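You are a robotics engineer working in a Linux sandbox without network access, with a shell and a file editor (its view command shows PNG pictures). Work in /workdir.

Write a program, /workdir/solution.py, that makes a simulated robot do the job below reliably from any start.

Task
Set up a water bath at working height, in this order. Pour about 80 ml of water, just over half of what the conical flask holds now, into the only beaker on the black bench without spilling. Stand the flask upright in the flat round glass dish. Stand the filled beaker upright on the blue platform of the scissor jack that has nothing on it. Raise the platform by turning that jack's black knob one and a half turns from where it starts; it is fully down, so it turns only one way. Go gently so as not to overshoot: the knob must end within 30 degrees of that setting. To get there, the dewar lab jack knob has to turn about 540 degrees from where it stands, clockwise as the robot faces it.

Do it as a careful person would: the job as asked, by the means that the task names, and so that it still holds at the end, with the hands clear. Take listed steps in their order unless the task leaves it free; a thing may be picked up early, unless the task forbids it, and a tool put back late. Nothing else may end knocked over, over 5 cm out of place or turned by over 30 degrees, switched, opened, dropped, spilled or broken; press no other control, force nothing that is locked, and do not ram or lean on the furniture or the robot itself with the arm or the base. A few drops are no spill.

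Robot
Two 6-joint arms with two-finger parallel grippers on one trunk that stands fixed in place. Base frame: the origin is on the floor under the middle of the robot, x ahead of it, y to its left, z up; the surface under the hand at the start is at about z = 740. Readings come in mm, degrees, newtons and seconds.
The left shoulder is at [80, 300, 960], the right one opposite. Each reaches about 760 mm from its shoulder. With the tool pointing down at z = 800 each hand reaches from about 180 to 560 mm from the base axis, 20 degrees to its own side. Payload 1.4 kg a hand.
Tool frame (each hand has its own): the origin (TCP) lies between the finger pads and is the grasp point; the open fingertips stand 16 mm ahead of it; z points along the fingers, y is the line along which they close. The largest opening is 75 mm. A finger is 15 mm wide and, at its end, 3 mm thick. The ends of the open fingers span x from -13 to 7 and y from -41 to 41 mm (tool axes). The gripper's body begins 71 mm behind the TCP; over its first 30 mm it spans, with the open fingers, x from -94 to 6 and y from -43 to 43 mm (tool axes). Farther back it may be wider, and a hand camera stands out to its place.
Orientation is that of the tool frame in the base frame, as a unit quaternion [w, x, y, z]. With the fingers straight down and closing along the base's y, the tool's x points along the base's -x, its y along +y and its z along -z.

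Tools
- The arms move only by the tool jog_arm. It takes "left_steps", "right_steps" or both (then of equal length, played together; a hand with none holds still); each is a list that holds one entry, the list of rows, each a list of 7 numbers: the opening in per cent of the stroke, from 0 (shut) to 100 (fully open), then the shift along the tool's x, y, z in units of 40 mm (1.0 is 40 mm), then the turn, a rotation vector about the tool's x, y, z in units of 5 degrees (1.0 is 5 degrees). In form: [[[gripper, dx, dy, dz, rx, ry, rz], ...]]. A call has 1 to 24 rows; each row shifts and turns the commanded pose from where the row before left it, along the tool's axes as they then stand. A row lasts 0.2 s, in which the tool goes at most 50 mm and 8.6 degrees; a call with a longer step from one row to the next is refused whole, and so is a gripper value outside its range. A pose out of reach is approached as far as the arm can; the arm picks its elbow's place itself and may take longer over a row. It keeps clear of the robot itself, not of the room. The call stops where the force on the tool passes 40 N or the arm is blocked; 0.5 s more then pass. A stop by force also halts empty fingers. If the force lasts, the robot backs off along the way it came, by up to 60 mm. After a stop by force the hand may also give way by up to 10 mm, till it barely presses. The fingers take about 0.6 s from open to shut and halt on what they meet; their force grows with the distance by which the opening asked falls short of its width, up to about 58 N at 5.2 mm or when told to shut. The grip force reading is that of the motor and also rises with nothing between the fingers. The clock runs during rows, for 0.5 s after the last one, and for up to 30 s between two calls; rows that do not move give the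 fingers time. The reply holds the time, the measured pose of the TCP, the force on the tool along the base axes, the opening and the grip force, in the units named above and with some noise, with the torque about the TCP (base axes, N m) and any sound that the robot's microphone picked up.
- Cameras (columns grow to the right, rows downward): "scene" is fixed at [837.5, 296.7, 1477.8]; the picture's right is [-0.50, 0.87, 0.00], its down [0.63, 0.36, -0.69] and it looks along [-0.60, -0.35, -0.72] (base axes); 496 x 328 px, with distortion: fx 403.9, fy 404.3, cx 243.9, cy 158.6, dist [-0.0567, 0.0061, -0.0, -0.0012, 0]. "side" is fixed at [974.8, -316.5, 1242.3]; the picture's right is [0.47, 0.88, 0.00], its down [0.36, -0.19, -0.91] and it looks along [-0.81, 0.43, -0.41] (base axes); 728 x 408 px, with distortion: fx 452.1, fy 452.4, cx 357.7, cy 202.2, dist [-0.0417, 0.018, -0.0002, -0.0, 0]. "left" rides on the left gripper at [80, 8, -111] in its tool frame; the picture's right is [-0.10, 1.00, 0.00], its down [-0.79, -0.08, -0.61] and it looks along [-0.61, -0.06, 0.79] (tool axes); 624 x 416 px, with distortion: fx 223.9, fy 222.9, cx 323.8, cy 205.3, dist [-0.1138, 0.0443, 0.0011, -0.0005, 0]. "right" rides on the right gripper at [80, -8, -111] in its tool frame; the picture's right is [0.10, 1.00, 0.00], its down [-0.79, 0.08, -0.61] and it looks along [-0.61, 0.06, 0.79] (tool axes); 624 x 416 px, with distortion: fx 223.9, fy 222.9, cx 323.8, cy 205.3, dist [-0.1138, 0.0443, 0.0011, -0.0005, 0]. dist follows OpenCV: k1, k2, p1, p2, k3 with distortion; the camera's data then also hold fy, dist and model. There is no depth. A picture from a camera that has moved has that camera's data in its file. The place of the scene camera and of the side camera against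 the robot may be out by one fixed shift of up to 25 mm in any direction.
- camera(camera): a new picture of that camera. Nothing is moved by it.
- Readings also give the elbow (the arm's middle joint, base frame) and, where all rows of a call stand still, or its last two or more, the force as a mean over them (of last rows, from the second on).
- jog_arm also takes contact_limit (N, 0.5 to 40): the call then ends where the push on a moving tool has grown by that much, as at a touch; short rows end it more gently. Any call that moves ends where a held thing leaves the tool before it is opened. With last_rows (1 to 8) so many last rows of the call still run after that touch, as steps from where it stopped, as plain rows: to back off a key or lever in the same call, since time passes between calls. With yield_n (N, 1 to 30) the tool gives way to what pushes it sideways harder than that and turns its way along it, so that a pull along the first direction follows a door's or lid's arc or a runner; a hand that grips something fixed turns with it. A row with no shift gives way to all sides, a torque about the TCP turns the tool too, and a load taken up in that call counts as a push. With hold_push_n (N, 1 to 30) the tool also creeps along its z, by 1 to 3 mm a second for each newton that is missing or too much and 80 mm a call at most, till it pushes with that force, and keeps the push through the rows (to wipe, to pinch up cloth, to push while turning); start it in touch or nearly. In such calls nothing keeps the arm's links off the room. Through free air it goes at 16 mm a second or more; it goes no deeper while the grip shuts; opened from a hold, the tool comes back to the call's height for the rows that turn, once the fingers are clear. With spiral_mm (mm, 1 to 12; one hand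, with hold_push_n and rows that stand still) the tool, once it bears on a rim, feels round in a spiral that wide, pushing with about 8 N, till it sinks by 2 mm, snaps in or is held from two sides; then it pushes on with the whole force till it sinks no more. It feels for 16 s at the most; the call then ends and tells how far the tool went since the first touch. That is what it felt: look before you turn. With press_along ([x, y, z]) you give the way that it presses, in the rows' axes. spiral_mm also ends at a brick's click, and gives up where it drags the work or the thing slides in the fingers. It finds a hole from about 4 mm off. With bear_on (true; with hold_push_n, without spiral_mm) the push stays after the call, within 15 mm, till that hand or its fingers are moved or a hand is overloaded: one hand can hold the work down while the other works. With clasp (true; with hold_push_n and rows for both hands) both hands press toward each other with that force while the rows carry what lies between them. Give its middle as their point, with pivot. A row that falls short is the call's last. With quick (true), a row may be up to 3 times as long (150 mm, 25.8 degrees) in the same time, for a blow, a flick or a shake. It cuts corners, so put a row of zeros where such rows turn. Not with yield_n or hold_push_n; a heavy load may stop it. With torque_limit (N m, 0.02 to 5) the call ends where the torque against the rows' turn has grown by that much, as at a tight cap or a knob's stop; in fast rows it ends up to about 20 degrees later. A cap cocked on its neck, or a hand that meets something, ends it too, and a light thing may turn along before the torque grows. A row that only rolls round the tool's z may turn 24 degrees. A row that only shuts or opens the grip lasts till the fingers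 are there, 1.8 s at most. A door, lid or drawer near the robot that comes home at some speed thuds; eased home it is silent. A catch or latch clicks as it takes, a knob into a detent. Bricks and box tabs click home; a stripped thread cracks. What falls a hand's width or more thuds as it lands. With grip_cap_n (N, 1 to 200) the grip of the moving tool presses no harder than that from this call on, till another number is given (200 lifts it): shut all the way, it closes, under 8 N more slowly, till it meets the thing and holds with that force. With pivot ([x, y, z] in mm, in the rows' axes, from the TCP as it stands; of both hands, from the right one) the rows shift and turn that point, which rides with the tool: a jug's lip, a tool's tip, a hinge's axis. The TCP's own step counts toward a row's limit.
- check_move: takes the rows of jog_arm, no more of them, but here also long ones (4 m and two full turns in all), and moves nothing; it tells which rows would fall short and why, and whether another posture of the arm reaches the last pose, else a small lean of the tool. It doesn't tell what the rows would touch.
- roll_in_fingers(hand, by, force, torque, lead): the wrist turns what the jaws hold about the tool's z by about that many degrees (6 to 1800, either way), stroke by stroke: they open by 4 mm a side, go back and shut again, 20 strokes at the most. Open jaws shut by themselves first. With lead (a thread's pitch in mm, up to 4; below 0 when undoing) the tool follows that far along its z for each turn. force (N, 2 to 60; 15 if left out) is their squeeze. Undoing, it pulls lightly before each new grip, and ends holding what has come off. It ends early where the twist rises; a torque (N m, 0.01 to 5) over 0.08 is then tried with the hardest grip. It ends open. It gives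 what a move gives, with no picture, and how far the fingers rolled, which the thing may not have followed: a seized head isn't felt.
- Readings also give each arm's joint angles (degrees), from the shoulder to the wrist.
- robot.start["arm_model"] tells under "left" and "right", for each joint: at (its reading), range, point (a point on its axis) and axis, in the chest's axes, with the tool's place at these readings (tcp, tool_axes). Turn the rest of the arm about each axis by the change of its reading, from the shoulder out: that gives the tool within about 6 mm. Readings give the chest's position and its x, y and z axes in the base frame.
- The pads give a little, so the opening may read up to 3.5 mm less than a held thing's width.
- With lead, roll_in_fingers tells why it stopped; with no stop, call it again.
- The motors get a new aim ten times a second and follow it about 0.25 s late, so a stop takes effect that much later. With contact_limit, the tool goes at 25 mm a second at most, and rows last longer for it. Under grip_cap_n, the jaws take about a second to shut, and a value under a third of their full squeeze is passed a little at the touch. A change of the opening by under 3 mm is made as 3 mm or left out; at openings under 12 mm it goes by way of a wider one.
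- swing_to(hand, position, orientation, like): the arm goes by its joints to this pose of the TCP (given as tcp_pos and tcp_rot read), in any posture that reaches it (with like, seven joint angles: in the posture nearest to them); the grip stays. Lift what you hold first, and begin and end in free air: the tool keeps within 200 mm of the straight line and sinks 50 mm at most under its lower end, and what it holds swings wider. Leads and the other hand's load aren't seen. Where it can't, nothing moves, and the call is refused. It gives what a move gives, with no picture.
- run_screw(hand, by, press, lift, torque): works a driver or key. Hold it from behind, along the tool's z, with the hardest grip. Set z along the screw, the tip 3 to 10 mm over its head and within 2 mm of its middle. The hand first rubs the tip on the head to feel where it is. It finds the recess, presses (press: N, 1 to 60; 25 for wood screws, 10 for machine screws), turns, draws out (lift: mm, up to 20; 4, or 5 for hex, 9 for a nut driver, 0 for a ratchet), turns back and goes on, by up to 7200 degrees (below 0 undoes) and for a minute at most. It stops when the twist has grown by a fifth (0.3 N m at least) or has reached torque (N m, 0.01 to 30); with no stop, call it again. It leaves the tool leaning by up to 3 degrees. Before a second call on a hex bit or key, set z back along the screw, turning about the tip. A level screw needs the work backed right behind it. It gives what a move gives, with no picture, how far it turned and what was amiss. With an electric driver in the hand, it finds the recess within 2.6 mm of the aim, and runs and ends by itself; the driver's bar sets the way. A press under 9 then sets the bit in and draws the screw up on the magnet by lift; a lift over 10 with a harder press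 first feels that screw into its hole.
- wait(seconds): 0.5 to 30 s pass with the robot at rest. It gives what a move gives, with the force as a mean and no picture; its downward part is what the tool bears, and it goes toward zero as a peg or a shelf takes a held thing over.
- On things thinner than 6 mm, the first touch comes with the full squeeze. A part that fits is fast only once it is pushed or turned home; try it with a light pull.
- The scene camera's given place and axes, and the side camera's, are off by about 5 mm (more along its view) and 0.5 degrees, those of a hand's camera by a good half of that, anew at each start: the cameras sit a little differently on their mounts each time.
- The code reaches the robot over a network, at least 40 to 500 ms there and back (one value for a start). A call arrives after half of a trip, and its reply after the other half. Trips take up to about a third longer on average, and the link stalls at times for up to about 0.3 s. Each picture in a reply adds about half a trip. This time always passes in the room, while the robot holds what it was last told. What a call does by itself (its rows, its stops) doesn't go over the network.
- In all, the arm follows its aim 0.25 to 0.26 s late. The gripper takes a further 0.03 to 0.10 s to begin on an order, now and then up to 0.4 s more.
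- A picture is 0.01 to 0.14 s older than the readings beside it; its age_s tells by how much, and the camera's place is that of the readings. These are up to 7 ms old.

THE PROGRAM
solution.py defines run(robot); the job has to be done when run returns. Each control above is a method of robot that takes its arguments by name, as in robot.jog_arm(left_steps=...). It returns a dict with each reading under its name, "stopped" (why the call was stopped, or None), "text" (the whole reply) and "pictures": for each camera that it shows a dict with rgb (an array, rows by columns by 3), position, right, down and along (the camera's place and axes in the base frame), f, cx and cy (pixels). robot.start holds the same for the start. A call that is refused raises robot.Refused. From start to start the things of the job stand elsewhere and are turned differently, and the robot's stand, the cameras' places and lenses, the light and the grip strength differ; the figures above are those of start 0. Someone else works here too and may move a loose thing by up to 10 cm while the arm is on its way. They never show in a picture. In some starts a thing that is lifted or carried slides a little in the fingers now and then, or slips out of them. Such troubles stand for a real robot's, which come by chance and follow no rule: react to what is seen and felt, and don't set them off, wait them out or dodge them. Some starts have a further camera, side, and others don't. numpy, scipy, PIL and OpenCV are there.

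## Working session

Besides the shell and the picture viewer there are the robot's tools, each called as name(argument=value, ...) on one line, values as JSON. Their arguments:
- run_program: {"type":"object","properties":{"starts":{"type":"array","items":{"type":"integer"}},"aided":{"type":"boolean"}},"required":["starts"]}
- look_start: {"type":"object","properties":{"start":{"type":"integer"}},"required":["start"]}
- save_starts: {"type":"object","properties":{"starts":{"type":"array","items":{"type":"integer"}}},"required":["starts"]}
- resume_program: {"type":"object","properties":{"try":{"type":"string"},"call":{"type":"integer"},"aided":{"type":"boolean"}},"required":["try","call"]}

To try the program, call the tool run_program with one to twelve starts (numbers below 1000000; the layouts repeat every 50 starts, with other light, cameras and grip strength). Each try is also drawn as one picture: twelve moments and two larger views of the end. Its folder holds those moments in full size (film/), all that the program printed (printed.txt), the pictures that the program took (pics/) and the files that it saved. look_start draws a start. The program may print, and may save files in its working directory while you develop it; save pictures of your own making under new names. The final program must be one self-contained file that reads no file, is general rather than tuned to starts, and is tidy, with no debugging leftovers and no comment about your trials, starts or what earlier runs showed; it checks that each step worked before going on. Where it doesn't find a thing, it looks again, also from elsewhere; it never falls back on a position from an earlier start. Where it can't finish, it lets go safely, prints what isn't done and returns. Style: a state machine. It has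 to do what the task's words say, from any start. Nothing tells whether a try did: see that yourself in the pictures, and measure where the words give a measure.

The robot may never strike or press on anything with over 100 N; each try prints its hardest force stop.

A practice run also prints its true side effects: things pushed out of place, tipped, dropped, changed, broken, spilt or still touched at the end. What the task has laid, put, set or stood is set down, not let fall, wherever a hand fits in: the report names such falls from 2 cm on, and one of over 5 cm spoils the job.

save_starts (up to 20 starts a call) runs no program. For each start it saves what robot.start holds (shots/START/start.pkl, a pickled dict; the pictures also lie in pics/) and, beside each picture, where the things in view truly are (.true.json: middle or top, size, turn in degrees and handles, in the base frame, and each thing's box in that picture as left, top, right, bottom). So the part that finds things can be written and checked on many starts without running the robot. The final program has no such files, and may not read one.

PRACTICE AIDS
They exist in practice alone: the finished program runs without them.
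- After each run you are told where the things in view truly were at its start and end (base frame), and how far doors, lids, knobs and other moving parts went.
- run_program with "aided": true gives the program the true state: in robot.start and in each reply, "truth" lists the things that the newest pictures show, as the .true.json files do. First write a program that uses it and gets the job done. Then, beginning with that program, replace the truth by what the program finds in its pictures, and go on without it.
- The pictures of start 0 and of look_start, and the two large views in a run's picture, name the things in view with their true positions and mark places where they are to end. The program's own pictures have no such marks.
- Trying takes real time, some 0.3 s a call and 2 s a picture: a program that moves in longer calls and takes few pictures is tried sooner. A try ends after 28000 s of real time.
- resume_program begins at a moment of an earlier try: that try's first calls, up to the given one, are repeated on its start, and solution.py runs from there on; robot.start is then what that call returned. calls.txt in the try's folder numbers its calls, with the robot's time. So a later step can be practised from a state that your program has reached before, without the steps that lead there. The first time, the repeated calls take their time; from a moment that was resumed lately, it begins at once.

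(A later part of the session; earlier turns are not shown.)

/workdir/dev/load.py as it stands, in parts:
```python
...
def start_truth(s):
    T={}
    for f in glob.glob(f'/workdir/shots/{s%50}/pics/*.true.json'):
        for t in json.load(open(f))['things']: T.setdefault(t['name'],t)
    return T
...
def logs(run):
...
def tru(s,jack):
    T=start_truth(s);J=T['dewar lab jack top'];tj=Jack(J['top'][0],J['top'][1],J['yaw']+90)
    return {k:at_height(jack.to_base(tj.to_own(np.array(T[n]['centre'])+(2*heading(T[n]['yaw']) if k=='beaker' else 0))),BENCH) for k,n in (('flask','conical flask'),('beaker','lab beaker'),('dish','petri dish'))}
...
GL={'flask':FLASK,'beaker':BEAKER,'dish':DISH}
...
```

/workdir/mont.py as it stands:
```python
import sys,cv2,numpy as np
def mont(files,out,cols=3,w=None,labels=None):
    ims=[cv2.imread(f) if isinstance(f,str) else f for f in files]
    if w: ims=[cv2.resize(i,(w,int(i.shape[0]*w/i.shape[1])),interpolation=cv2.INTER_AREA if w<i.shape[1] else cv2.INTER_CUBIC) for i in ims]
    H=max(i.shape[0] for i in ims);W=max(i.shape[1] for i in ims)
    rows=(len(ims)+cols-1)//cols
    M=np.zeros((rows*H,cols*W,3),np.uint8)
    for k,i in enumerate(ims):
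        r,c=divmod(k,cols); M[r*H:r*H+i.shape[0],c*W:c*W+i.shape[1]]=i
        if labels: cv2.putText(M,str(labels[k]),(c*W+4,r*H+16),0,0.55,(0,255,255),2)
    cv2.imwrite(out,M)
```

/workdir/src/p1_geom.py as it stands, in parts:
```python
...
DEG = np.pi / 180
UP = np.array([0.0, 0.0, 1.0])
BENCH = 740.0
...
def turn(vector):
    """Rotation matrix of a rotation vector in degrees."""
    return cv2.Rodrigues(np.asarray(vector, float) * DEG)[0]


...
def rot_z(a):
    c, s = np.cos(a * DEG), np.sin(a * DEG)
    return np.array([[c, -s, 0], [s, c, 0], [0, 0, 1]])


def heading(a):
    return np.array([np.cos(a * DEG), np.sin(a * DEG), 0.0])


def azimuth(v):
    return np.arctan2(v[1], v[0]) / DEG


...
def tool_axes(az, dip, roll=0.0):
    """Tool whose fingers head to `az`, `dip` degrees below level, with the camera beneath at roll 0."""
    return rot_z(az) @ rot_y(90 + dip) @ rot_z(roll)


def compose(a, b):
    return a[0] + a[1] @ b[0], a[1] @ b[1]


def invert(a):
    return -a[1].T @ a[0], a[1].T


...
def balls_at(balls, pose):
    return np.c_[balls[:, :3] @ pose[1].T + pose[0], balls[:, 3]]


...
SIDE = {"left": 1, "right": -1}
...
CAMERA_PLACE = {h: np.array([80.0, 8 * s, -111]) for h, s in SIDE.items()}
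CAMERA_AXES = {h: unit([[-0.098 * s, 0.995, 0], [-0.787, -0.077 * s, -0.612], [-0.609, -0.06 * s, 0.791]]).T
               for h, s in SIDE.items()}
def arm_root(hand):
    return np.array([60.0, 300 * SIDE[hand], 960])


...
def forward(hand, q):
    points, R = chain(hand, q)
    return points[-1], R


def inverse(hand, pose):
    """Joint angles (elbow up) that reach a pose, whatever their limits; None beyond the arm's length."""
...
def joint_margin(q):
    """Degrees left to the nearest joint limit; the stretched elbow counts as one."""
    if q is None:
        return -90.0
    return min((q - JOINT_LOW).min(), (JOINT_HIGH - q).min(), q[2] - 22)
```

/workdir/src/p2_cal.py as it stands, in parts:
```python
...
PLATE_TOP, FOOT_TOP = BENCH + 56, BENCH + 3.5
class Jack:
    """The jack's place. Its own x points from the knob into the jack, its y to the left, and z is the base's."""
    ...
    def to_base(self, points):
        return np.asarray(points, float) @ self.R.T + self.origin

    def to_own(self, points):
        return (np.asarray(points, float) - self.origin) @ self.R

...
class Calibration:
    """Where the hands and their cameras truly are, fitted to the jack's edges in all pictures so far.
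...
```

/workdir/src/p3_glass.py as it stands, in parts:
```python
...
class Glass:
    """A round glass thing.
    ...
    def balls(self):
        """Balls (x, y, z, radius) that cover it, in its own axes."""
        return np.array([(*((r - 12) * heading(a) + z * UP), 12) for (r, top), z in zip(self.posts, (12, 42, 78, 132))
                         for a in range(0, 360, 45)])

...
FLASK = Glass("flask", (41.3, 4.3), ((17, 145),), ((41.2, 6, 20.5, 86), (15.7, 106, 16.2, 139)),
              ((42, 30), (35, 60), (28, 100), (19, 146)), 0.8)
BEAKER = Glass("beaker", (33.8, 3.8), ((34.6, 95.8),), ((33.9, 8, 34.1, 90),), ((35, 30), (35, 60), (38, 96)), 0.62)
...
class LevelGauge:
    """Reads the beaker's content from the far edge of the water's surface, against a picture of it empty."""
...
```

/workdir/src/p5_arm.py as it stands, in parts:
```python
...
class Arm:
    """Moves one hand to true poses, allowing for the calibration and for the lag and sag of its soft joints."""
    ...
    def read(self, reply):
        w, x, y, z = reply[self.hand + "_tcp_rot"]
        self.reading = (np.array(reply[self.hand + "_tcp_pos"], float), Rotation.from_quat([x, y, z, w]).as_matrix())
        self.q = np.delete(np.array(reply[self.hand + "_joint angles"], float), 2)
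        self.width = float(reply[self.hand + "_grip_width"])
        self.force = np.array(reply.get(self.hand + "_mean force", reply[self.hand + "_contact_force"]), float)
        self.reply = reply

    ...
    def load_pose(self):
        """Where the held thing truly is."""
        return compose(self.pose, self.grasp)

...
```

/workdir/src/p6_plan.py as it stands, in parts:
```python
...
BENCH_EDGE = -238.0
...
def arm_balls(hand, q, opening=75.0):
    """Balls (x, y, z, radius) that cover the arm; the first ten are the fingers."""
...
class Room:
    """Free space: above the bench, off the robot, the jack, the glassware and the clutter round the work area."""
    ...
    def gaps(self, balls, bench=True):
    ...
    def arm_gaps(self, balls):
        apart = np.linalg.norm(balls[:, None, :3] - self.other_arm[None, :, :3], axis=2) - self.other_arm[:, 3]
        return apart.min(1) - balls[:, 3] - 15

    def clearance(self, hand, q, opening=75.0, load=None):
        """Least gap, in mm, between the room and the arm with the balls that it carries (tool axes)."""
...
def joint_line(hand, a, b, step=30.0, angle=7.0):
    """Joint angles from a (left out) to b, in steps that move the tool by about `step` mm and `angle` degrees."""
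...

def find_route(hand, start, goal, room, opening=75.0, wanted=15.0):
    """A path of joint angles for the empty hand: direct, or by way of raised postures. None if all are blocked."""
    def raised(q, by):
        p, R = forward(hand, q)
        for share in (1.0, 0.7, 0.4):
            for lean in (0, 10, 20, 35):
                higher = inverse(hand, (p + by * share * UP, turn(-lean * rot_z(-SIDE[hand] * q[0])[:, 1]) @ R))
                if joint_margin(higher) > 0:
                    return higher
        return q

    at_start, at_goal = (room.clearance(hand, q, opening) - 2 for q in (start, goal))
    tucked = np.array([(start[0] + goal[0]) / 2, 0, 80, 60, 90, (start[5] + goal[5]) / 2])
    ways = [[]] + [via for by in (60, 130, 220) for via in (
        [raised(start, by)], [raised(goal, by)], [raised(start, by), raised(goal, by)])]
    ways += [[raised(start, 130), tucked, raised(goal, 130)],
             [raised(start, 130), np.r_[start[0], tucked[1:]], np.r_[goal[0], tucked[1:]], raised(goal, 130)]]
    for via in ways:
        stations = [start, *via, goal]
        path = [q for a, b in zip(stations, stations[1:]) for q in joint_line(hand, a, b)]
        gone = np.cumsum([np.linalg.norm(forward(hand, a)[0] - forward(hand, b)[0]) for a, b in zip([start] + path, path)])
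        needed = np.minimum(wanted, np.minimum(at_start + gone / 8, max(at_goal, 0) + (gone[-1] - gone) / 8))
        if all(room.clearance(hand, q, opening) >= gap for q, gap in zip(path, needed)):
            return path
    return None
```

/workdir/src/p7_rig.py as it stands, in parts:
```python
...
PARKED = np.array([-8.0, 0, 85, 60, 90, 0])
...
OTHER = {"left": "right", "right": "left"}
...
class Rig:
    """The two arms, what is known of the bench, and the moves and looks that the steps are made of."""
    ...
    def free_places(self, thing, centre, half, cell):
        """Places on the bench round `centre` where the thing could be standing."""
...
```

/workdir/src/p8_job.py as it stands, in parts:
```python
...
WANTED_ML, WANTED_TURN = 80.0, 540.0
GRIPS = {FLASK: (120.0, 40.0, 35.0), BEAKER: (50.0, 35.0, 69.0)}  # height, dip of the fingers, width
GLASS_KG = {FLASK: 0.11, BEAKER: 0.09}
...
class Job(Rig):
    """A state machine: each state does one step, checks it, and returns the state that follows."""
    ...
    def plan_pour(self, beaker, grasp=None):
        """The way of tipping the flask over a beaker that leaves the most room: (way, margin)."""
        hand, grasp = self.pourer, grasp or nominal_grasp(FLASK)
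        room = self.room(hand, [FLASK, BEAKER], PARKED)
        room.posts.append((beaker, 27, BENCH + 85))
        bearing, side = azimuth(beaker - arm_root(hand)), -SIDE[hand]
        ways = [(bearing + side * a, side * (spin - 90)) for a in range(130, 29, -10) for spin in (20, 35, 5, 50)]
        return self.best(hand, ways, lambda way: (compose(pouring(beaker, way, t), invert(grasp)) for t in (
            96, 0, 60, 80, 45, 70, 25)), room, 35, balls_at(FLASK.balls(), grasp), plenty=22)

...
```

View /workdir/v/z.png

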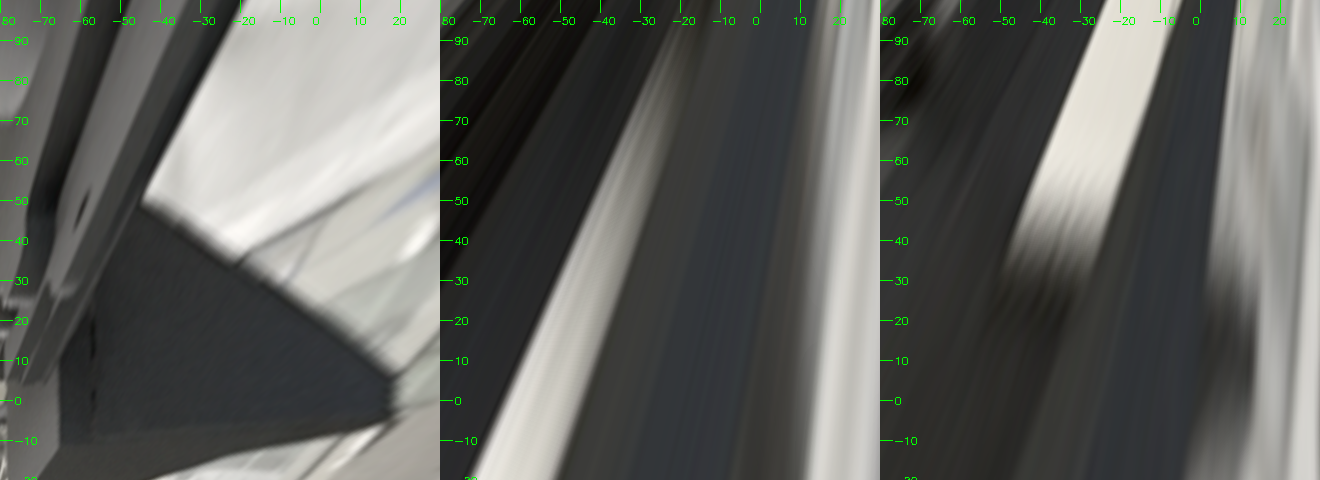

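```bash
cd /workdir
cat > dev/t23.py <<'E'
exec(open('/workdir/dev/load.py').read())
def layout(s):
    T=start_truth(s);J=T['dewar lab jack top'];j=Jack(J['top'][0],J['top'][1],J['yaw']+90);return j,tru(s,j)
def pose(beaker,az,spin,tilt):
    tip = turn(tilt * heading(az + 90))
    lip = beaker + (95+26) * UP - 9 * heading(az)
    return lip - tip @ (145 * UP + 16 * heading(az)), tip @ rot_z(az + spin)
for h,d,phi in ((112,40,45),(112,40,35),(112,40,20),(112,30,55),(112,30,45),(112,20,65)):
    g=invert((h*UP,tool_axes(0,d)));load=balls_at(FLASK.balls(),g);res=[];sp=[]
    def best(j,b):
        room=Room(j,[(b,30,835)]);B=(-99,0,0)
        for sg in (1,-1):
          for a in range(-180,180,10):
            m=99
            for t in (96,72):
                q=inverse('right',compose(pose(b,azimuth(b-arm_root('right'))+a,sg*phi,t),invert(g)));m=min(m,joint_margin(q))
                if m<=B[0]: break
                m=min(m,room.clearance('right',q,35,load)+5)
            if m>B[0]: B=(m,a,sg)
        return B
    for s in range(50):
        j,P=layout(s);res.append(best(j,P['beaker']))
        sp.append(max(best(j,j.to_base([x,y,BENCH]))[0] for x,y in((-185,110),(-165,140),(-185,60))) if s%3==0 or s in(19,31) else 99)
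    r=np.array(res);print(h,d,phi,'in place>=9:',(r[:,0]>=9).sum(),'>=5',(r[:,0]>=5).sum(),'moved min',round(min(sp)),[(int(a),int(b),int(c)) for a,b,c in r[:10]])
E
python3 dev/t23.py
```

```text
Traceback (most recent call last):
  File "/workdir/dev/t23.py", line 22, in <module>
    j,P=layout(s);res.append(best(j,P['beaker']))
                             ~~~~^^^^^^^^^^^^^^^
  File "/workdir/dev/t23.py", line 18, in best
    m=min(m,room.clearance('right',q,35,load)+5)
            ~~~~~~~~~~~~~~^^^^^^^^^^^^^^^^^^^
  File "/workdir/src/p6_plan.py", line 76, in clearance
    balls = arm_balls(hand, q, opening)
  File "/workdir/src/p6_plan.py", line 18, in arm_balls
    points, R = chain(hand, q)
                ~~~~~^^^^^^^^^
  File "/workdir/src/p1_geom.py", line 125, in chain
    R = rot_z(m * q[0])
                  ~^^^
TypeError: 'NoneType' object is not subscriptable
```

```bash
cd /workdir; sed -i 's/B=(-99,0,0)/B=(-80,0,0)/' dev/t23.py; python3 dev/t23.py
```

```text
112 40 45 in place>=9: 33 >=5 34 moved min 13 [(-80, 0, 0), (13, 110, -1), (13, -90, 1), (12, -110, 1), (13, -110, 1), (12, -110, 1), (13, -100, 1), (13, -100, 1), (-80, 0, 0), (13, -90, 1)]
112 40 35 in place>=9: 25 >=5 27 moved min 12 [(-80, 0, 0), (15, -90, 1), (15, -100, 1), (-12, -140, 1), (15, -100, 1), (-5, -130, 1), (11, 110, -1), (5, 110, -1), (-80, 0, 0), (15, -100, 1)]
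112 40 20 in place>=9: 18 >=5 18 moved min -80 [(-80, 0, 0), (19, -100, 1), (12, -110, 1), (-80, 0, 0), (19, -100, 1), (-80, 0, 0), (-80, 0, 0), (-80, 0, 0), (-80, 0, 0), (0, 120, -1)]
112 30 55 in place>=9: 40 >=5 40 moved min 11 [(9, -110, 1), (11, -90, 1), (11, -80, 1), (11, -90, 1), (11, -110, 1), (11, 100, -1), (11, 110, -1), (11, -100, 1), (11, 110, -1), (11, -110, 1)]
112 30 45 in place>=9: 34 >=5 34 moved min 12 [(-80, 0, 0), (12, -110, 1), (12, -90, 1), (12, -110, 1), (12, -100, 1), (12, -100, 1), (12, 100, -1), (12, -100, 1), (-80, 0, 0), (12, -90, 1)]
112 20 65 in place>=9: 44 >=5 44 moved min 10 [(9, -120, 1), (9, -110, 1), (9, -50, 1), (9, -100, 1), (9, 40, -1), (9, -110, 1), (9, 60, -1), (9, -70, 1), (9, -100, 1), (9, -120, 1)]
```

```bash
cd /workdir; cat > dev/dry.py <<'E'
"""Offline dry run of the state machine: ideal arms, ideal perception."""
exec(open('/workdir/dev/load.py').read())
import traceback
class FakeRobot:
    class Refused(Exception): pass
    def __init__(s):
        s.start={}
        for h in SIDE:
            s.start.update({h+'_tcp_rot':[0,0,1,0],h+'_tcp_pos':[395,300*SIDE[h],886],h+'_joint angles':[0,26.7,0,93,60.3,90,0],h+'_grip_width':75,h+'_contact_force':[0,0,0]})
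    def wait(s,seconds): W['t']+=seconds
W={}
class FakeView:
    def __init__(s,arm):
        p,R=arm.pose;s.name=arm.hand;s.p=p+R@CAMERA_PLACE[arm.hand];s.R=R@CAMERA_AXES[arm.hand]
def audit(arm,q):
    job=W['job'];posts=[(p,r-(3 if t is BEAKER else 0),p[2]+top) for t,p in W['at'].items() if t is not arm.thing and t not in W['skip'] for r,top in t.posts]
    o=job.arms[OTHER[arm.hand]]
    b=arm_balls(arm.hand,q,arm.width)
    room=Room(job.jack,posts);g=room.gaps(b[10:]).min();ga=Room(job.jack,other_arm=arm_balls(o.hand,o.q,o.width)).arm_gaps(b).min()+15
    for k,v in(('body',g),('arms',ga),('joint',joint_margin(q))):
        if v<W['min'].get(k,(99,))[0]: W['min'][k]=(round(v),sys._getframe(3).f_code.co_name+'<'+W['state'])
def follow(s,path,**o):
    for q in path:
        if len(path)>1: audit(s,q)
        s.target=q
    s.q=s.target;s.reading=s.command=forward(s.hand,s.q);W['t']+=.2*len(path)+.9
    if s.thing is FLASK:
        t=np.arccos(s.load_pose[1][2,2])/DEG;W['ml']=max(W['ml'],W['fill']-np.interp(t,(76,79,82,85,88,91,97),(197,166,134,103,74,47,10)))
Arm.follow_joints=follow
def send(s,c,**o):
    W['t']+=.2*len(c)+.9;s.q=s.target;s.reading=forward(s.hand,s.q);s.width=s.opening*.75
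    if s.opening==0:
        near=[t for t,p in W['at'].items() if np.linalg.norm((p-s.pose[0])[:2])<10 and t in GRIPS]
        s.width=GRIPS[s.thing or near[0]][2] if s.thing or near else 15
Arm._send=send
def look(s,spread=0): W['t']+=1.9;W['looks']+=1;return FakeView(s)
Arm.look=look
def find_jack(s): s.calibration.jack=W['jack']
Rig.find_jack=find_jack
def search(s,views,places):
    p=W['at'][s];ok=len(places) and np.linalg.norm(places-p,axis=1).min()<6
    return (p.copy(),1.0) if ok else (p,0.)
Glass.search=search
Glass.refine=lambda s,v,p:(W['at'][s].copy(),1.)
_let=Job.let_go
def let_go(s,hand,*a):
    t=s.arms[hand].thing;W['at'][t]=s.arms[hand].load_pose[0]*[1,1,0]+UP*(PLATE_TOP if s.arms[hand].load_pose[0][2]>780 else BENCH);W['n_'+t.name]=W.get('n_'+t.name,0)+1;return _let(s,hand,*a)
Job.let_go=let_go
exec(open('/workdir/dev/dry_extra.py').read())
def layout(s):
    T=start_truth(s);J=T['dewar lab jack top'];j=Jack(J['top'][0],J['top'][1],J['yaw']+90);return j,tru(s,j)
def dry(s,jitter=0,seed=0):
    j,P=layout(s);rng=np.random.default_rng(seed*100+s)
    W.clear();W.update(jack=j,at={GL[k]:p for k,p in P.items()},t=0,looks=0,ml=0,fill=145,min={},skip=(),state='',note=[])
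    job=W['job']=Job(FakeRobot())
    if jitter:
        job.calibration.jack=j;job.places=dict(W['at']);t=list(GL.values())[rng.integers(3)]
        c=job.free_places(t,W['at'][t],100,5);d=np.linalg.norm(c-W['at'][t],axis=1)
        room=Room(j,[(p,o.radius,800) for o,p in W['at'].items() if o is not t]);g=room.gaps(np.c_[c+6*UP,0*d],False)
        c=c[(d>50)&(d<100)&(g>t.radius+jitter)&(j.to_own(c)[:,0]>BENCH_EDGE+t.radius-20)]
        if len(c): W['at'][t]=c[rng.integers(len(c))];W['note'].append((t.name,j.to_own(W['at'][t])[:2].round().tolist()))
        job.places={}
    for h in SIDE: job.calibration.errors[h][:6]=rng.normal(0,1,6)*Calibration.SPREAD[:6]*(seed>0)
    state=job.prepare;t0=time.time();seq=[]
    try:
        while state and len(seq)<25: W['state']=state.__name__;seq.append(W['state']);state=state()
        r='ok' if state is None else 'LOOP'
    except Trouble as e: r='FAIL %s: %s @%s'%(W['state'],e,'/'.join(f.name for f in traceback.extract_tb(e.__traceback__)[2:]))
    return '%d %s t=%.0f cpu=%.0f looks=%d ml=%.0f moves=%s %s %s'%(s,r,W['t'],time.time()-t0,W['looks'],W['ml'],W.get('n_beaker',0),W['min'],W['note'])
if __name__=='__main__':
    from multiprocessing import Pool
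    S=eval(sys.argv[1]);jit=int(sys.argv[2]) if len(sys.argv)>2 else 0;seed=int(sys.argv[3]) if len(sys.argv)>3 else 0
    with Pool(2) as p:
        for r in p.starmap(dry,[(s,jit,seed) for s in S],1): print(r)
E
cat > dev/dry_extra.py <<'E'
LevelGauge.__init__=lambda s,v,p:None
LevelGauge.millilitres=lambda s,v,p:W['ml']
E
python3 - <<'E'
s=open('/workdir/src/p8_job.py').read()
s=s.replace("FLASK: (120.0, 40.0, 35.0)","FLASK: (110.0, 40.0, 35.0)")
s=s.replace("""        bearing, side = azimuth(beaker - arm_root(hand)), -SIDE[hand]
        ways = [(bearing + side * a, side * (spin - 90)) for a in range(130, 29, -10) for spin in (20, 35, 5, 50)]
""","""        bearing = azimuth(beaker - arm_root(hand))
        ways = [(bearing + side * a, -side * spin) for spin in (40, 45) for a in range(130, 69, -10) for side in (1, -1)]
""")
s=s.replace("room.posts.append((beaker, 27, BENCH + 85))","room.posts.append((beaker, 30, BENCH + 88))")
open('/workdir/src/p8_job.py','w').write(s)
E
export OMP_NUM_THREADS=1 OPENBLAS_NUM_THREADS=1; time python3 dev/dry.py 'range(10)'
```

```text
0 ok t=454 cpu=2 looks=45 ml=79 moves=2 {'joint': (12, 'move<turn_knob'), 'body': (9, 'move<arrange'), 'arms': (39, 'pour<pour')} []
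1 ok t=423 cpu=1 looks=39 ml=79 moves=1 {'joint': (13, 'go<pour'), 'body': (-10, 'move<turn_knob'), 'arms': (43, 'pour<pour')} []
2 ok t=502 cpu=2 looks=57 ml=79 moves=2 {'joint': (8, 'go<pour'), 'body': (9, 'move<arrange'), 'arms': (38, 'stroke<turn_knob')} []
3 ok t=456 cpu=2 looks=45 ml=79 moves=2 {'joint': (6, 'move<turn_knob'), 'body': (9, 'move<arrange'), 'arms': (49, 'pour<pour')} []
4 ok t=410 cpu=1 looks=39 ml=79 moves=1 {'joint': (12, 'move<turn_knob'), 'body': (9, 'move<stand_beaker'), 'arms': (36, 'pour<pour')} []
5 ok t=453 cpu=2 looks=45 ml=79 moves=2 {'joint': (11, 'move<stand_flask'), 'body': (9, 'move<arrange'), 'arms': (39, 'pour<pour')} []
6 ok t=453 cpu=2 looks=45 ml=79 moves=2 {'joint': (6, 'move<turn_knob'), 'body': (9, 'move<arrange'), 'arms': (49, 'pour<pour')} []
7 ok t=468 cpu=2 looks=45 ml=79 moves=2 {'joint': (13, 'go<pour'), 'body': (9, 'move<arrange'), 'arms': (48, 'pour<pour')} []
8 ok t=504 cpu=2 looks=57 ml=79 moves=2 {'joint': (8, 'go<pour'), 'body': (9, 'move<arrange'), 'arms': (38, 'stroke<turn_knob')} []
9 ok t=504 cpu=2 looks=57 ml=79 moves=2 {'joint': (8, 'go<pour'), 'body': (9, 'move<arrange'), 'arms': (38, 'stroke<turn_knob')} []/workdir/dev/dry.py:28: RuntimeWarning: invalid value encountered in arccos
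  t=np.arccos(s.load_pose[1][2,2])/DEG;W['ml']=max(W['ml'],W['fill']-np.interp(t,(76,79,82,85,88,91,97),(197,166,134,103,74,47,10)))
/workdir/dev/dry.py:28: RuntimeWarning: invalid value encountered in arccos
  t=np.arccos(s.load_pose[1][2,2])/DEG;W['ml']=max(W['ml'],W['fill']-np.interp(t,(76,79,82,85,88,91,97),(197,166,134,103,74,47,10)))

real	0m9.743s
user	0m17.303s
sys	0m0.118s
```

```bash
cd /workdir; cat > dev/t24.py <<'E'
exec(open('/workdir/dev/load.py').read())
D=logs(12);j=D['jack']
L=[r for r in D['q'] if r['hand']=='left'];Rr=[r for r in D['q'] if r['hand']=='right'][-1]
for r in L[-14:]: print(r['t'],r['tag'],r['q'],r['pose'][0],r['aim'][0],r['width'],[(t['centre'],t['tilt']) for t in r['truth'] if t['name']=='lab beaker'])
r=L[-1];b=compose(L[-3]['pose'],L[-3]['grasp'])[0];print(b,j.origin)
room=Room(j,[(b,ra,796+top) for ra,top in BEAKER.posts],arm_balls('right',Rr['q']))
print(room.clearance('left',r['target']),room.gaps(arm_balls('left',r['target'])).round())
print(room.clearance('left',PARKED), find_route('left',r['target'],PARKED,room) is None)
E
python3 dev/t24.py
```

```text
340.7 stand_beaker/take [  9.3  23.9 144.1 -33.5  60.2 -30.1] [415.88 169.65 791.74] [414.73 170.17 790.  ] 75.0 [([412.0, 176.0, 787.0], 0)]
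342.0 stand_beaker/take [  9.3  24.6 145.1 -35.7  60.3 -29.9] [413.95 170.09 788.65] [414.73 170.17 790.  ] 75.0 [([412.0, 176.0, 787.0], 0)]
343.5 stand_beaker/take [  9.3  24.6 145.1 -35.7  60.3 -29.8] [414.06 170.19 788.64] [414.73 170.17 790.  ] 69.5 [([412.0, 177.0, 788.0], 0)]
344.8 stand_beaker/take [  9.3  24.6 145.1 -35.7  60.3 -29.8] [414.06 170.19 788.64] [414.73 170.17 790.  ] 69.5 [([412.0, 177.0, 788.0], 0)]
347.3 stand_beaker/take [  9.3  24.6 145.2 -36.1  60.3 -29.9] [414.42 170.37 788.82] [414.06 170.19 788.64] 69.5 [([412.0, 177.0, 788.0], 0)]
349.6 stand_beaker/take [  9.3  17.8 144.4 -28.4  60.4 -29.8] [414.95 170.34 816.62] [414.45 170.52 816.64] 69.5 [([412.0, 177.0, 814.0], 0)]
350.9 stand_beaker/take/check_grip [  9.3  17.8 144.4 -28.4  60.5 -29.8] [414.97 170.24 816.74] [414.45 170.52 816.64] 69.5 [([412.0, 177.0, 814.0], 0)]
358.4 stand_beaker/stand/carry [31.2 44.9 83.  -1.9 93.1 -3.3] [579.56 -13.62 869.19] [579.39 -14.86 869.64] 69.5 [([581.0, -2.0, 868.0], 0)]
359.7 stand_beaker/stand/check_grip [31.2 44.8 83.  -2.  93.3 -3.2] [579.45 -13.9  869.64] [579.39 -14.86 869.64] 69.5 [([581.0, -2.0, 868.0], 0)]
362.5 stand_beaker/stand [31.4 46.3 83.9 -4.2 93.7 -3.2] [578.96 -14.63 854.81] [579.39 -14.86 854.64] 69.5 [([581.0, -3.0, 853.0], 1)]
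364.6 stand_beaker/stand [31.5 47.2 84.2 -5.4 93.8 -3.1] [578.76 -14.79 846.78] [579.39 -14.86 845.64] 69.5 [([581.0, -3.0, 845.0], 1)]
366.5 stand_beaker/stand/let_go [31.3 47.3 84.4 -5.5 93.6 -3.2] [578.99 -13.25 844.92] [579.39 -14.86 845.64] 69.5 [([580.0, -3.0, 844.0], 1)]
368.1 stand_beaker/stand/let_go [31.3 47.3 84.4 -5.5 93.6 -3.2] [578.88 -13.46 844.74] [579.39 -14.86 845.64] 75.0 [([580.0, -3.0, 843.0], 0)]
371.6 stand_beaker/stand/let_go [ 31.4  30.9 102.8  -8.1  93.7  -3.2] [526.88  16.31 887.68] [526.64  17.13 888.29] 75.0 [([580.0, -3.0, 843.0], 0)]
[579.17 -13.3  796.28] [579.48 -15.06   0.  ]
14.448454803653732 [ 28.  41.  68.  79. 100.  14.  29.  58.  69.  91.  77.  81.  86.  90.  99. 128. 158. 104. 132. 136. 157. 213. 230. 260. 258. 254. 158. 226.]
172.5999999999999 True
```

```bash
cd /workdir; python3 - <<'E'
s=open('/workdir/src/p6_plan.py').read()
a=s.index('def find_route');
s=s[:a]+'''def find_route(hand, start, goal, room, opening=75.0, wanted=15.0):
    """A path of joint angles for the empty hand: direct, or by way of raised postures. None if all are blocked."""
    def raised(q, up, back=0.0):
        p, R = forward(hand, q)
        for share in (1.0, 0.7, 0.4):
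            for lean in (0, 10, 20, 35):
                higher = inverse(hand, (p + share * (up * UP - back * R[:, 2]),
                                        turn(-lean * rot_z(-SIDE[hand] * q[0])[:, 1]) @ R))
                if joint_margin(higher) > 0:
                    return higher
        return q

    at_start, at_goal = (room.clearance(hand, q, opening) - 2 for q in (start, goal))
    tucked = np.array([(start[0] + goal[0]) / 2, 0, 80, 60, 90, (start[5] + goal[5]) / 2])
    ways = [[]] + [via for way in ((45, 30), (60, 0), (110, 60), (130, 0), (220, 0)) for via in (
        [raised(start, *way)], [raised(goal, *way)], [raised(start, *way), raised(goal, *way)])]
    ways += [[raised(start, *way), *middle, raised(goal, *way)] for way in ((110, 60), (130, 0))
             for middle in ([tucked], [np.r_[start[0], tucked[1:]], np.r_[goal[0], tucked[1:]]])]
    best = (None, -6.0)
    for via in ways:
        stations = [start, *via, goal]
        path = [q for a, b in zip(stations, stations[1:]) for q in joint_line(hand, a, b)]
        gone = np.cumsum([np.linalg.norm(forward(hand, a)[0] - forward(hand, b)[0]) for a, b in zip([start] + path, path)])
        needed = np.minimum(wanted, np.minimum(at_start + gone / 8, max(at_goal, 0) + (gone[-1] - gone) / 8))
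        spare = min(room.clearance(hand, q, opening) - gap for q, gap in zip(path, needed))
        if spare > best[1]:
            best = (path, spare)
        if spare >= 0:
            break
    return best[0]
'''
open('/workdir/src/p6_plan.py','w').write(s)
s=open('/workdir/src/p8_job.py').read()
s=s.replace("room.posts.append((beaker, 30, BENCH + 88))","room.posts.append((beaker, 27, BENCH + 80))")
s=s.replace("balls_at(FLASK.balls(), grasp), plenty=22)","balls_at(FLASK.balls(), grasp), plenty=14)")
open('/workdir/src/p8_job.py','w').write(s)
s=open('/workdir/dev/dry.py').read()
s=s.replace("np.arccos(s.load_pose[1][2,2])","np.arccos(min(1,s.load_pose[1][2,2]))")
open('/workdir/dev/dry.py','w').write(s)
E
export OMP_NUM_THREADS=1 OPENBLAS_NUM_THREADS=1; time python3 dev/dry.py 'range(50)' | cut -c1-170
```

```text
0 ok t=454 cpu=2 looks=45 ml=79 moves=2 {'joint': (12, 'move<turn_knob'), 'body': (9, 'move<arrange'), 'arms': (35, 'carry<pour')} []
1 ok t=423 cpu=1 looks=39 ml=79 moves=1 {'joint': (13, 'go<pour'), 'body': (-10, 'move<turn_knob'), 'arms': (43, 'pour<pour')} []
2 ok t=498 cpu=2 looks=57 ml=79 moves=2 {'joint': (11, 'go<pour'), 'body': (9, 'move<arrange'), 'arms': (37, 'pour<pour')} []
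3 ok t=456 cpu=2 looks=45 ml=79 moves=2 {'joint': (6, 'move<turn_knob'), 'body': (9, 'move<arrange'), 'arms': (49, 'pour<pour')} []
4 ok t=410 cpu=1 looks=39 ml=79 moves=1 {'joint': (12, 'move<turn_knob'), 'body': (9, 'move<stand_beaker'), 'arms': (45, 'pour<pour')} []
5 ok t=453 cpu=2 looks=45 ml=79 moves=2 {'joint': (11, 'move<stand_flask'), 'body': (9, 'move<arrange'), 'arms': (35, 'carry<pour')} []
6 ok t=453 cpu=2 looks=45 ml=79 moves=2 {'joint': (6, 'move<turn_knob'), 'body': (9, 'move<arrange'), 'arms': (49, 'pour<pour')} []
7 ok t=470 cpu=2 looks=45 ml=79 moves=2 {'joint': (13, 'go<pour'), 'body': (9, 'move<arrange'), 'arms': (41, 'pour<pour')} []
8 ok t=501 cpu=2 looks=57 ml=79 moves=2 {'joint': (11, 'go<pour'), 'body': (9, 'move<arrange'), 'arms': (37, 'pour<pour')} []
9 ok t=500 cpu=1 looks=57 ml=79 moves=2 {'joint': (11, 'go<pour'), 'body': (9, 'move<arrange'), 'arms': (37, 'pour<pour')} []
10 ok t=454 cpu=2 looks=45 ml=79 moves=2 {'joint': (6, 'move<turn_knob'), 'body': (9, 'move<arrange'), 'arms': (49, 'pour<pour')} []
11 ok t=455 cpu=2 looks=45 ml=79 moves=2 {'joint': (12, 'move<turn_knob'), 'body': (9, 'move<arrange'), 'arms': (35, 'carry<pour')} []
12 ok t=411 cpu=1 looks=39 ml=79 moves=1 {'joint': (6, 'move<turn_knob'), 'body': (9, 'move<stand_beaker'), 'arms': (42, 'pour<pour')} []
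13 ok t=488 cpu=1 looks=56 ml=79 moves=2 {'joint': (13, 'move<turn_knob'), 'body': (9, 'move<arrange'), 'arms': (37, 'move<turn_knob')} []
14 ok t=461 cpu=1 looks=51 ml=79 moves=1 {'joint': (12, 'move<turn_knob'), 'body': (9, 'move<stand_beaker'), 'arms': (38, 'stroke<turn_knob')} []
15 FAIL arrange: there is no place to pour @ t=32 cpu=0 looks=5 ml=0 moves=0 {'joint': (12, 'go<prepare'), 'body': (21, 'go<prepare')} []
16 ok t=505 cpu=2 looks=56 ml=79 moves=2 {'joint': (9, 'go<turn_knob'), 'body': (9, 'move<arrange'), 'arms': (36, 'stroke<turn_knob')} []
17 ok t=415 cpu=1 looks=39 ml=79 moves=1 {'joint': (6, 'move<turn_knob'), 'body': (9, 'move<stand_beaker'), 'arms': (37, 'move<pour')} []
18 ok t=539 cpu=2 looks=60 ml=79 moves=2 {'joint': (10, 'go<pour'), 'body': (9, 'move<arrange'), 'arms': (37, 'move<turn_knob')} []
19 ok t=710 cpu=2 looks=74 ml=79 moves=2 {'joint': (8, 'go<arrange'), 'body': (9, 'move<arrange'), 'arms': (41, 'move<turn_knob')} []
20 ok t=502 cpu=1 looks=57 ml=79 moves=2 {'joint': (11, 'go<pour'), 'body': (9, 'move<arrange'), 'arms': (37, 'pour<pour')} []
21 ok t=422 cpu=1 looks=39 ml=79 moves=1 {'joint': (13, 'go<pour'), 'body': (9, 'move<stand_beaker'), 'arms': (37, 'pour<pour')} []
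22 ok t=501 cpu=2 looks=56 ml=79 moves=2 {'joint': (9, 'go<turn_knob'), 'body': (9, 'stroke<turn_knob'), 'arms': (36, 'stroke<turn_knob')} []
23 ok t=455 cpu=2 looks=45 ml=79 moves=2 {'joint': (6, 'move<turn_knob'), 'body': (9, 'move<arrange'), 'arms': (49, 'pour<pour')} []
24 FAIL pour: the beaker cannot be watched @plan_watch t=49 cpu=0 looks=9 ml=0 moves=0 {'joint': (28, 'survey<prepare'), 'body': (27, 'move<pour')} []
25 ok t=423 cpu=1 looks=39 ml=79 moves=1 {'joint': (13, 'go<pour'), 'body': (9, 'move<stand_beaker'), 'arms': (41, 'pour<pour')} []
26 ok t=455 cpu=2 looks=45 ml=79 moves=2 {'joint': (13, 'go<pour'), 'body': (9, 'move<arrange'), 'arms': (44, 'pour<pour')} []
27 FAIL arrange: there is no place to pour @ t=31 cpu=0 looks=5 ml=0 moves=0 {'joint': (19, 'go<prepare'), 'body': (54, 'go<prepare')} []
28 ok t=498 cpu=1 looks=57 ml=79 moves=2 {'joint': (11, 'go<pour'), 'body': (9, 'move<arrange'), 'arms': (37, 'pour<pour')} []
29 ok t=410 cpu=1 looks=39 ml=79 moves=1 {'joint': (6, 'move<turn_knob'), 'body': (9, 'move<stand_beaker'), 'arms': (45, 'pour<pour')} []
30 ok t=439 cpu=2 looks=45 ml=79 moves=2 {'joint': (9, 'move<turn_knob'), 'body': (9, 'move<arrange'), 'arms': (43, 'pour<pour')} []
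31 ok t=442 cpu=1 looks=45 ml=79 moves=2 {'joint': (5, 'move<turn_knob'), 'body': (9, 'move<arrange'), 'arms': (61, 'pour<pour')} []
32 ok t=455 cpu=2 looks=45 ml=79 moves=2 {'joint': (6, 'move<turn_knob'), 'body': (9, 'move<arrange'), 'arms': (49, 'pour<pour')} []
33 ok t=458 cpu=2 looks=45 ml=79 moves=2 {'joint': (6, 'move<turn_knob'), 'body': (9, 'move<arrange'), 'arms': (49, 'pour<pour')} []
34 ok t=413 cpu=1 looks=39 ml=79 moves=1 {'joint': (9, 'go<pour'), 'body': (9, 'move<stand_beaker'), 'arms': (26, 'pour<pour')} []
35 ok t=457 cpu=2 looks=45 ml=79 moves=2 {'joint': (6, 'move<turn_knob'), 'body': (9, 'move<arrange'), 'arms': (49, 'pour<pour')} []
36 ok t=455 cpu=2 looks=45 ml=79 moves=2 {'joint': (6, 'move<turn_knob'), 'body': (9, 'move<arrange'), 'arms': (49, 'pour<pour')} []
37 ok t=400 cpu=1 looks=39 ml=79 moves=1 {'joint': (6, 'go<turn_knob'), 'body': (9, 'move<stand_beaker'), 'arms': (39, 'pour<pour')} []
38 ok t=454 cpu=2 looks=45 ml=79 moves=2 {'joint': (6, 'move<turn_knob'), 'body': (9, 'move<arrange'), 'arms': (49, 'pour<pour')} []
39 ok t=401 cpu=1 looks=39 ml=79 moves=1 {'joint': (6, 'go<turn_knob'), 'body': (9, 'move<stand_beaker'), 'arms': (44, 'pour<pour')} []
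40 ok t=408 cpu=1 looks=39 ml=79 moves=1 {'joint': (6, 'go<turn_knob'), 'body': (9, 'move<stand_beaker'), 'arms': (25, 'pour<pour')} []
41 ok t=453 cpu=2 looks=45 ml=79 moves=2 {'joint': (6, 'move<turn_knob'), 'body': (9, 'move<arrange'), 'arms': (49, 'pour<pour')} []
42 ok t=485 cpu=2 looks=56 ml=79 moves=2 {'joint': (13, 'move<turn_knob'), 'body': (9, 'move<arrange'), 'arms': (37, 'move<turn_knob')} []
43 ok t=455 cpu=2 looks=45 ml=79 moves=2 {'joint': (6, 'move<turn_knob'), 'body': (9, 'move<arrange'), 'arms': (49, 'pour<pour')} []
44 ok t=411 cpu=1 looks=39 ml=79 moves=1 {'joint': (6, 'move<turn_knob'), 'body': (9, 'move<stand_beaker'), 'arms': (36, 'carry<pour')} []
45 ok t=425 cpu=1 looks=39 ml=79 moves=1 {'joint': (11, 'go<pour'), 'body': (6, 'move<turn_knob'), 'arms': (28, 'pour<pour')} []
46 ok t=541 cpu=2 looks=60 ml=79 moves=2 {'joint': (10, 'go<pour'), 'body': (9, 'move<arrange'), 'arms': (37, 'move<turn_knob')} []
47 ok t=452 cpu=2 looks=45 ml=79 moves=2 {'joint': (6, 'move<turn_knob'), 'body': (9, 'move<arrange'), 'arms': (49, 'pour<pour')} []
48 ok t=454 cpu=2 looks=45 ml=79 moves=2 {'joint': (6, 'move<turn_knob'), 'body': (9, 'move<arrange'), 'arms': (49, 'pour<pour')} []
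49 ok t=453 cpu=2 looks=45 ml=79 moves=2 {'joint': (13, 'go<pour'), 'body': (9, 'move<arrange'), 'arms': (44, 'pour<pour')} []
real	0m37.506s
user	1m12.629s
sys	0m0.384s
```

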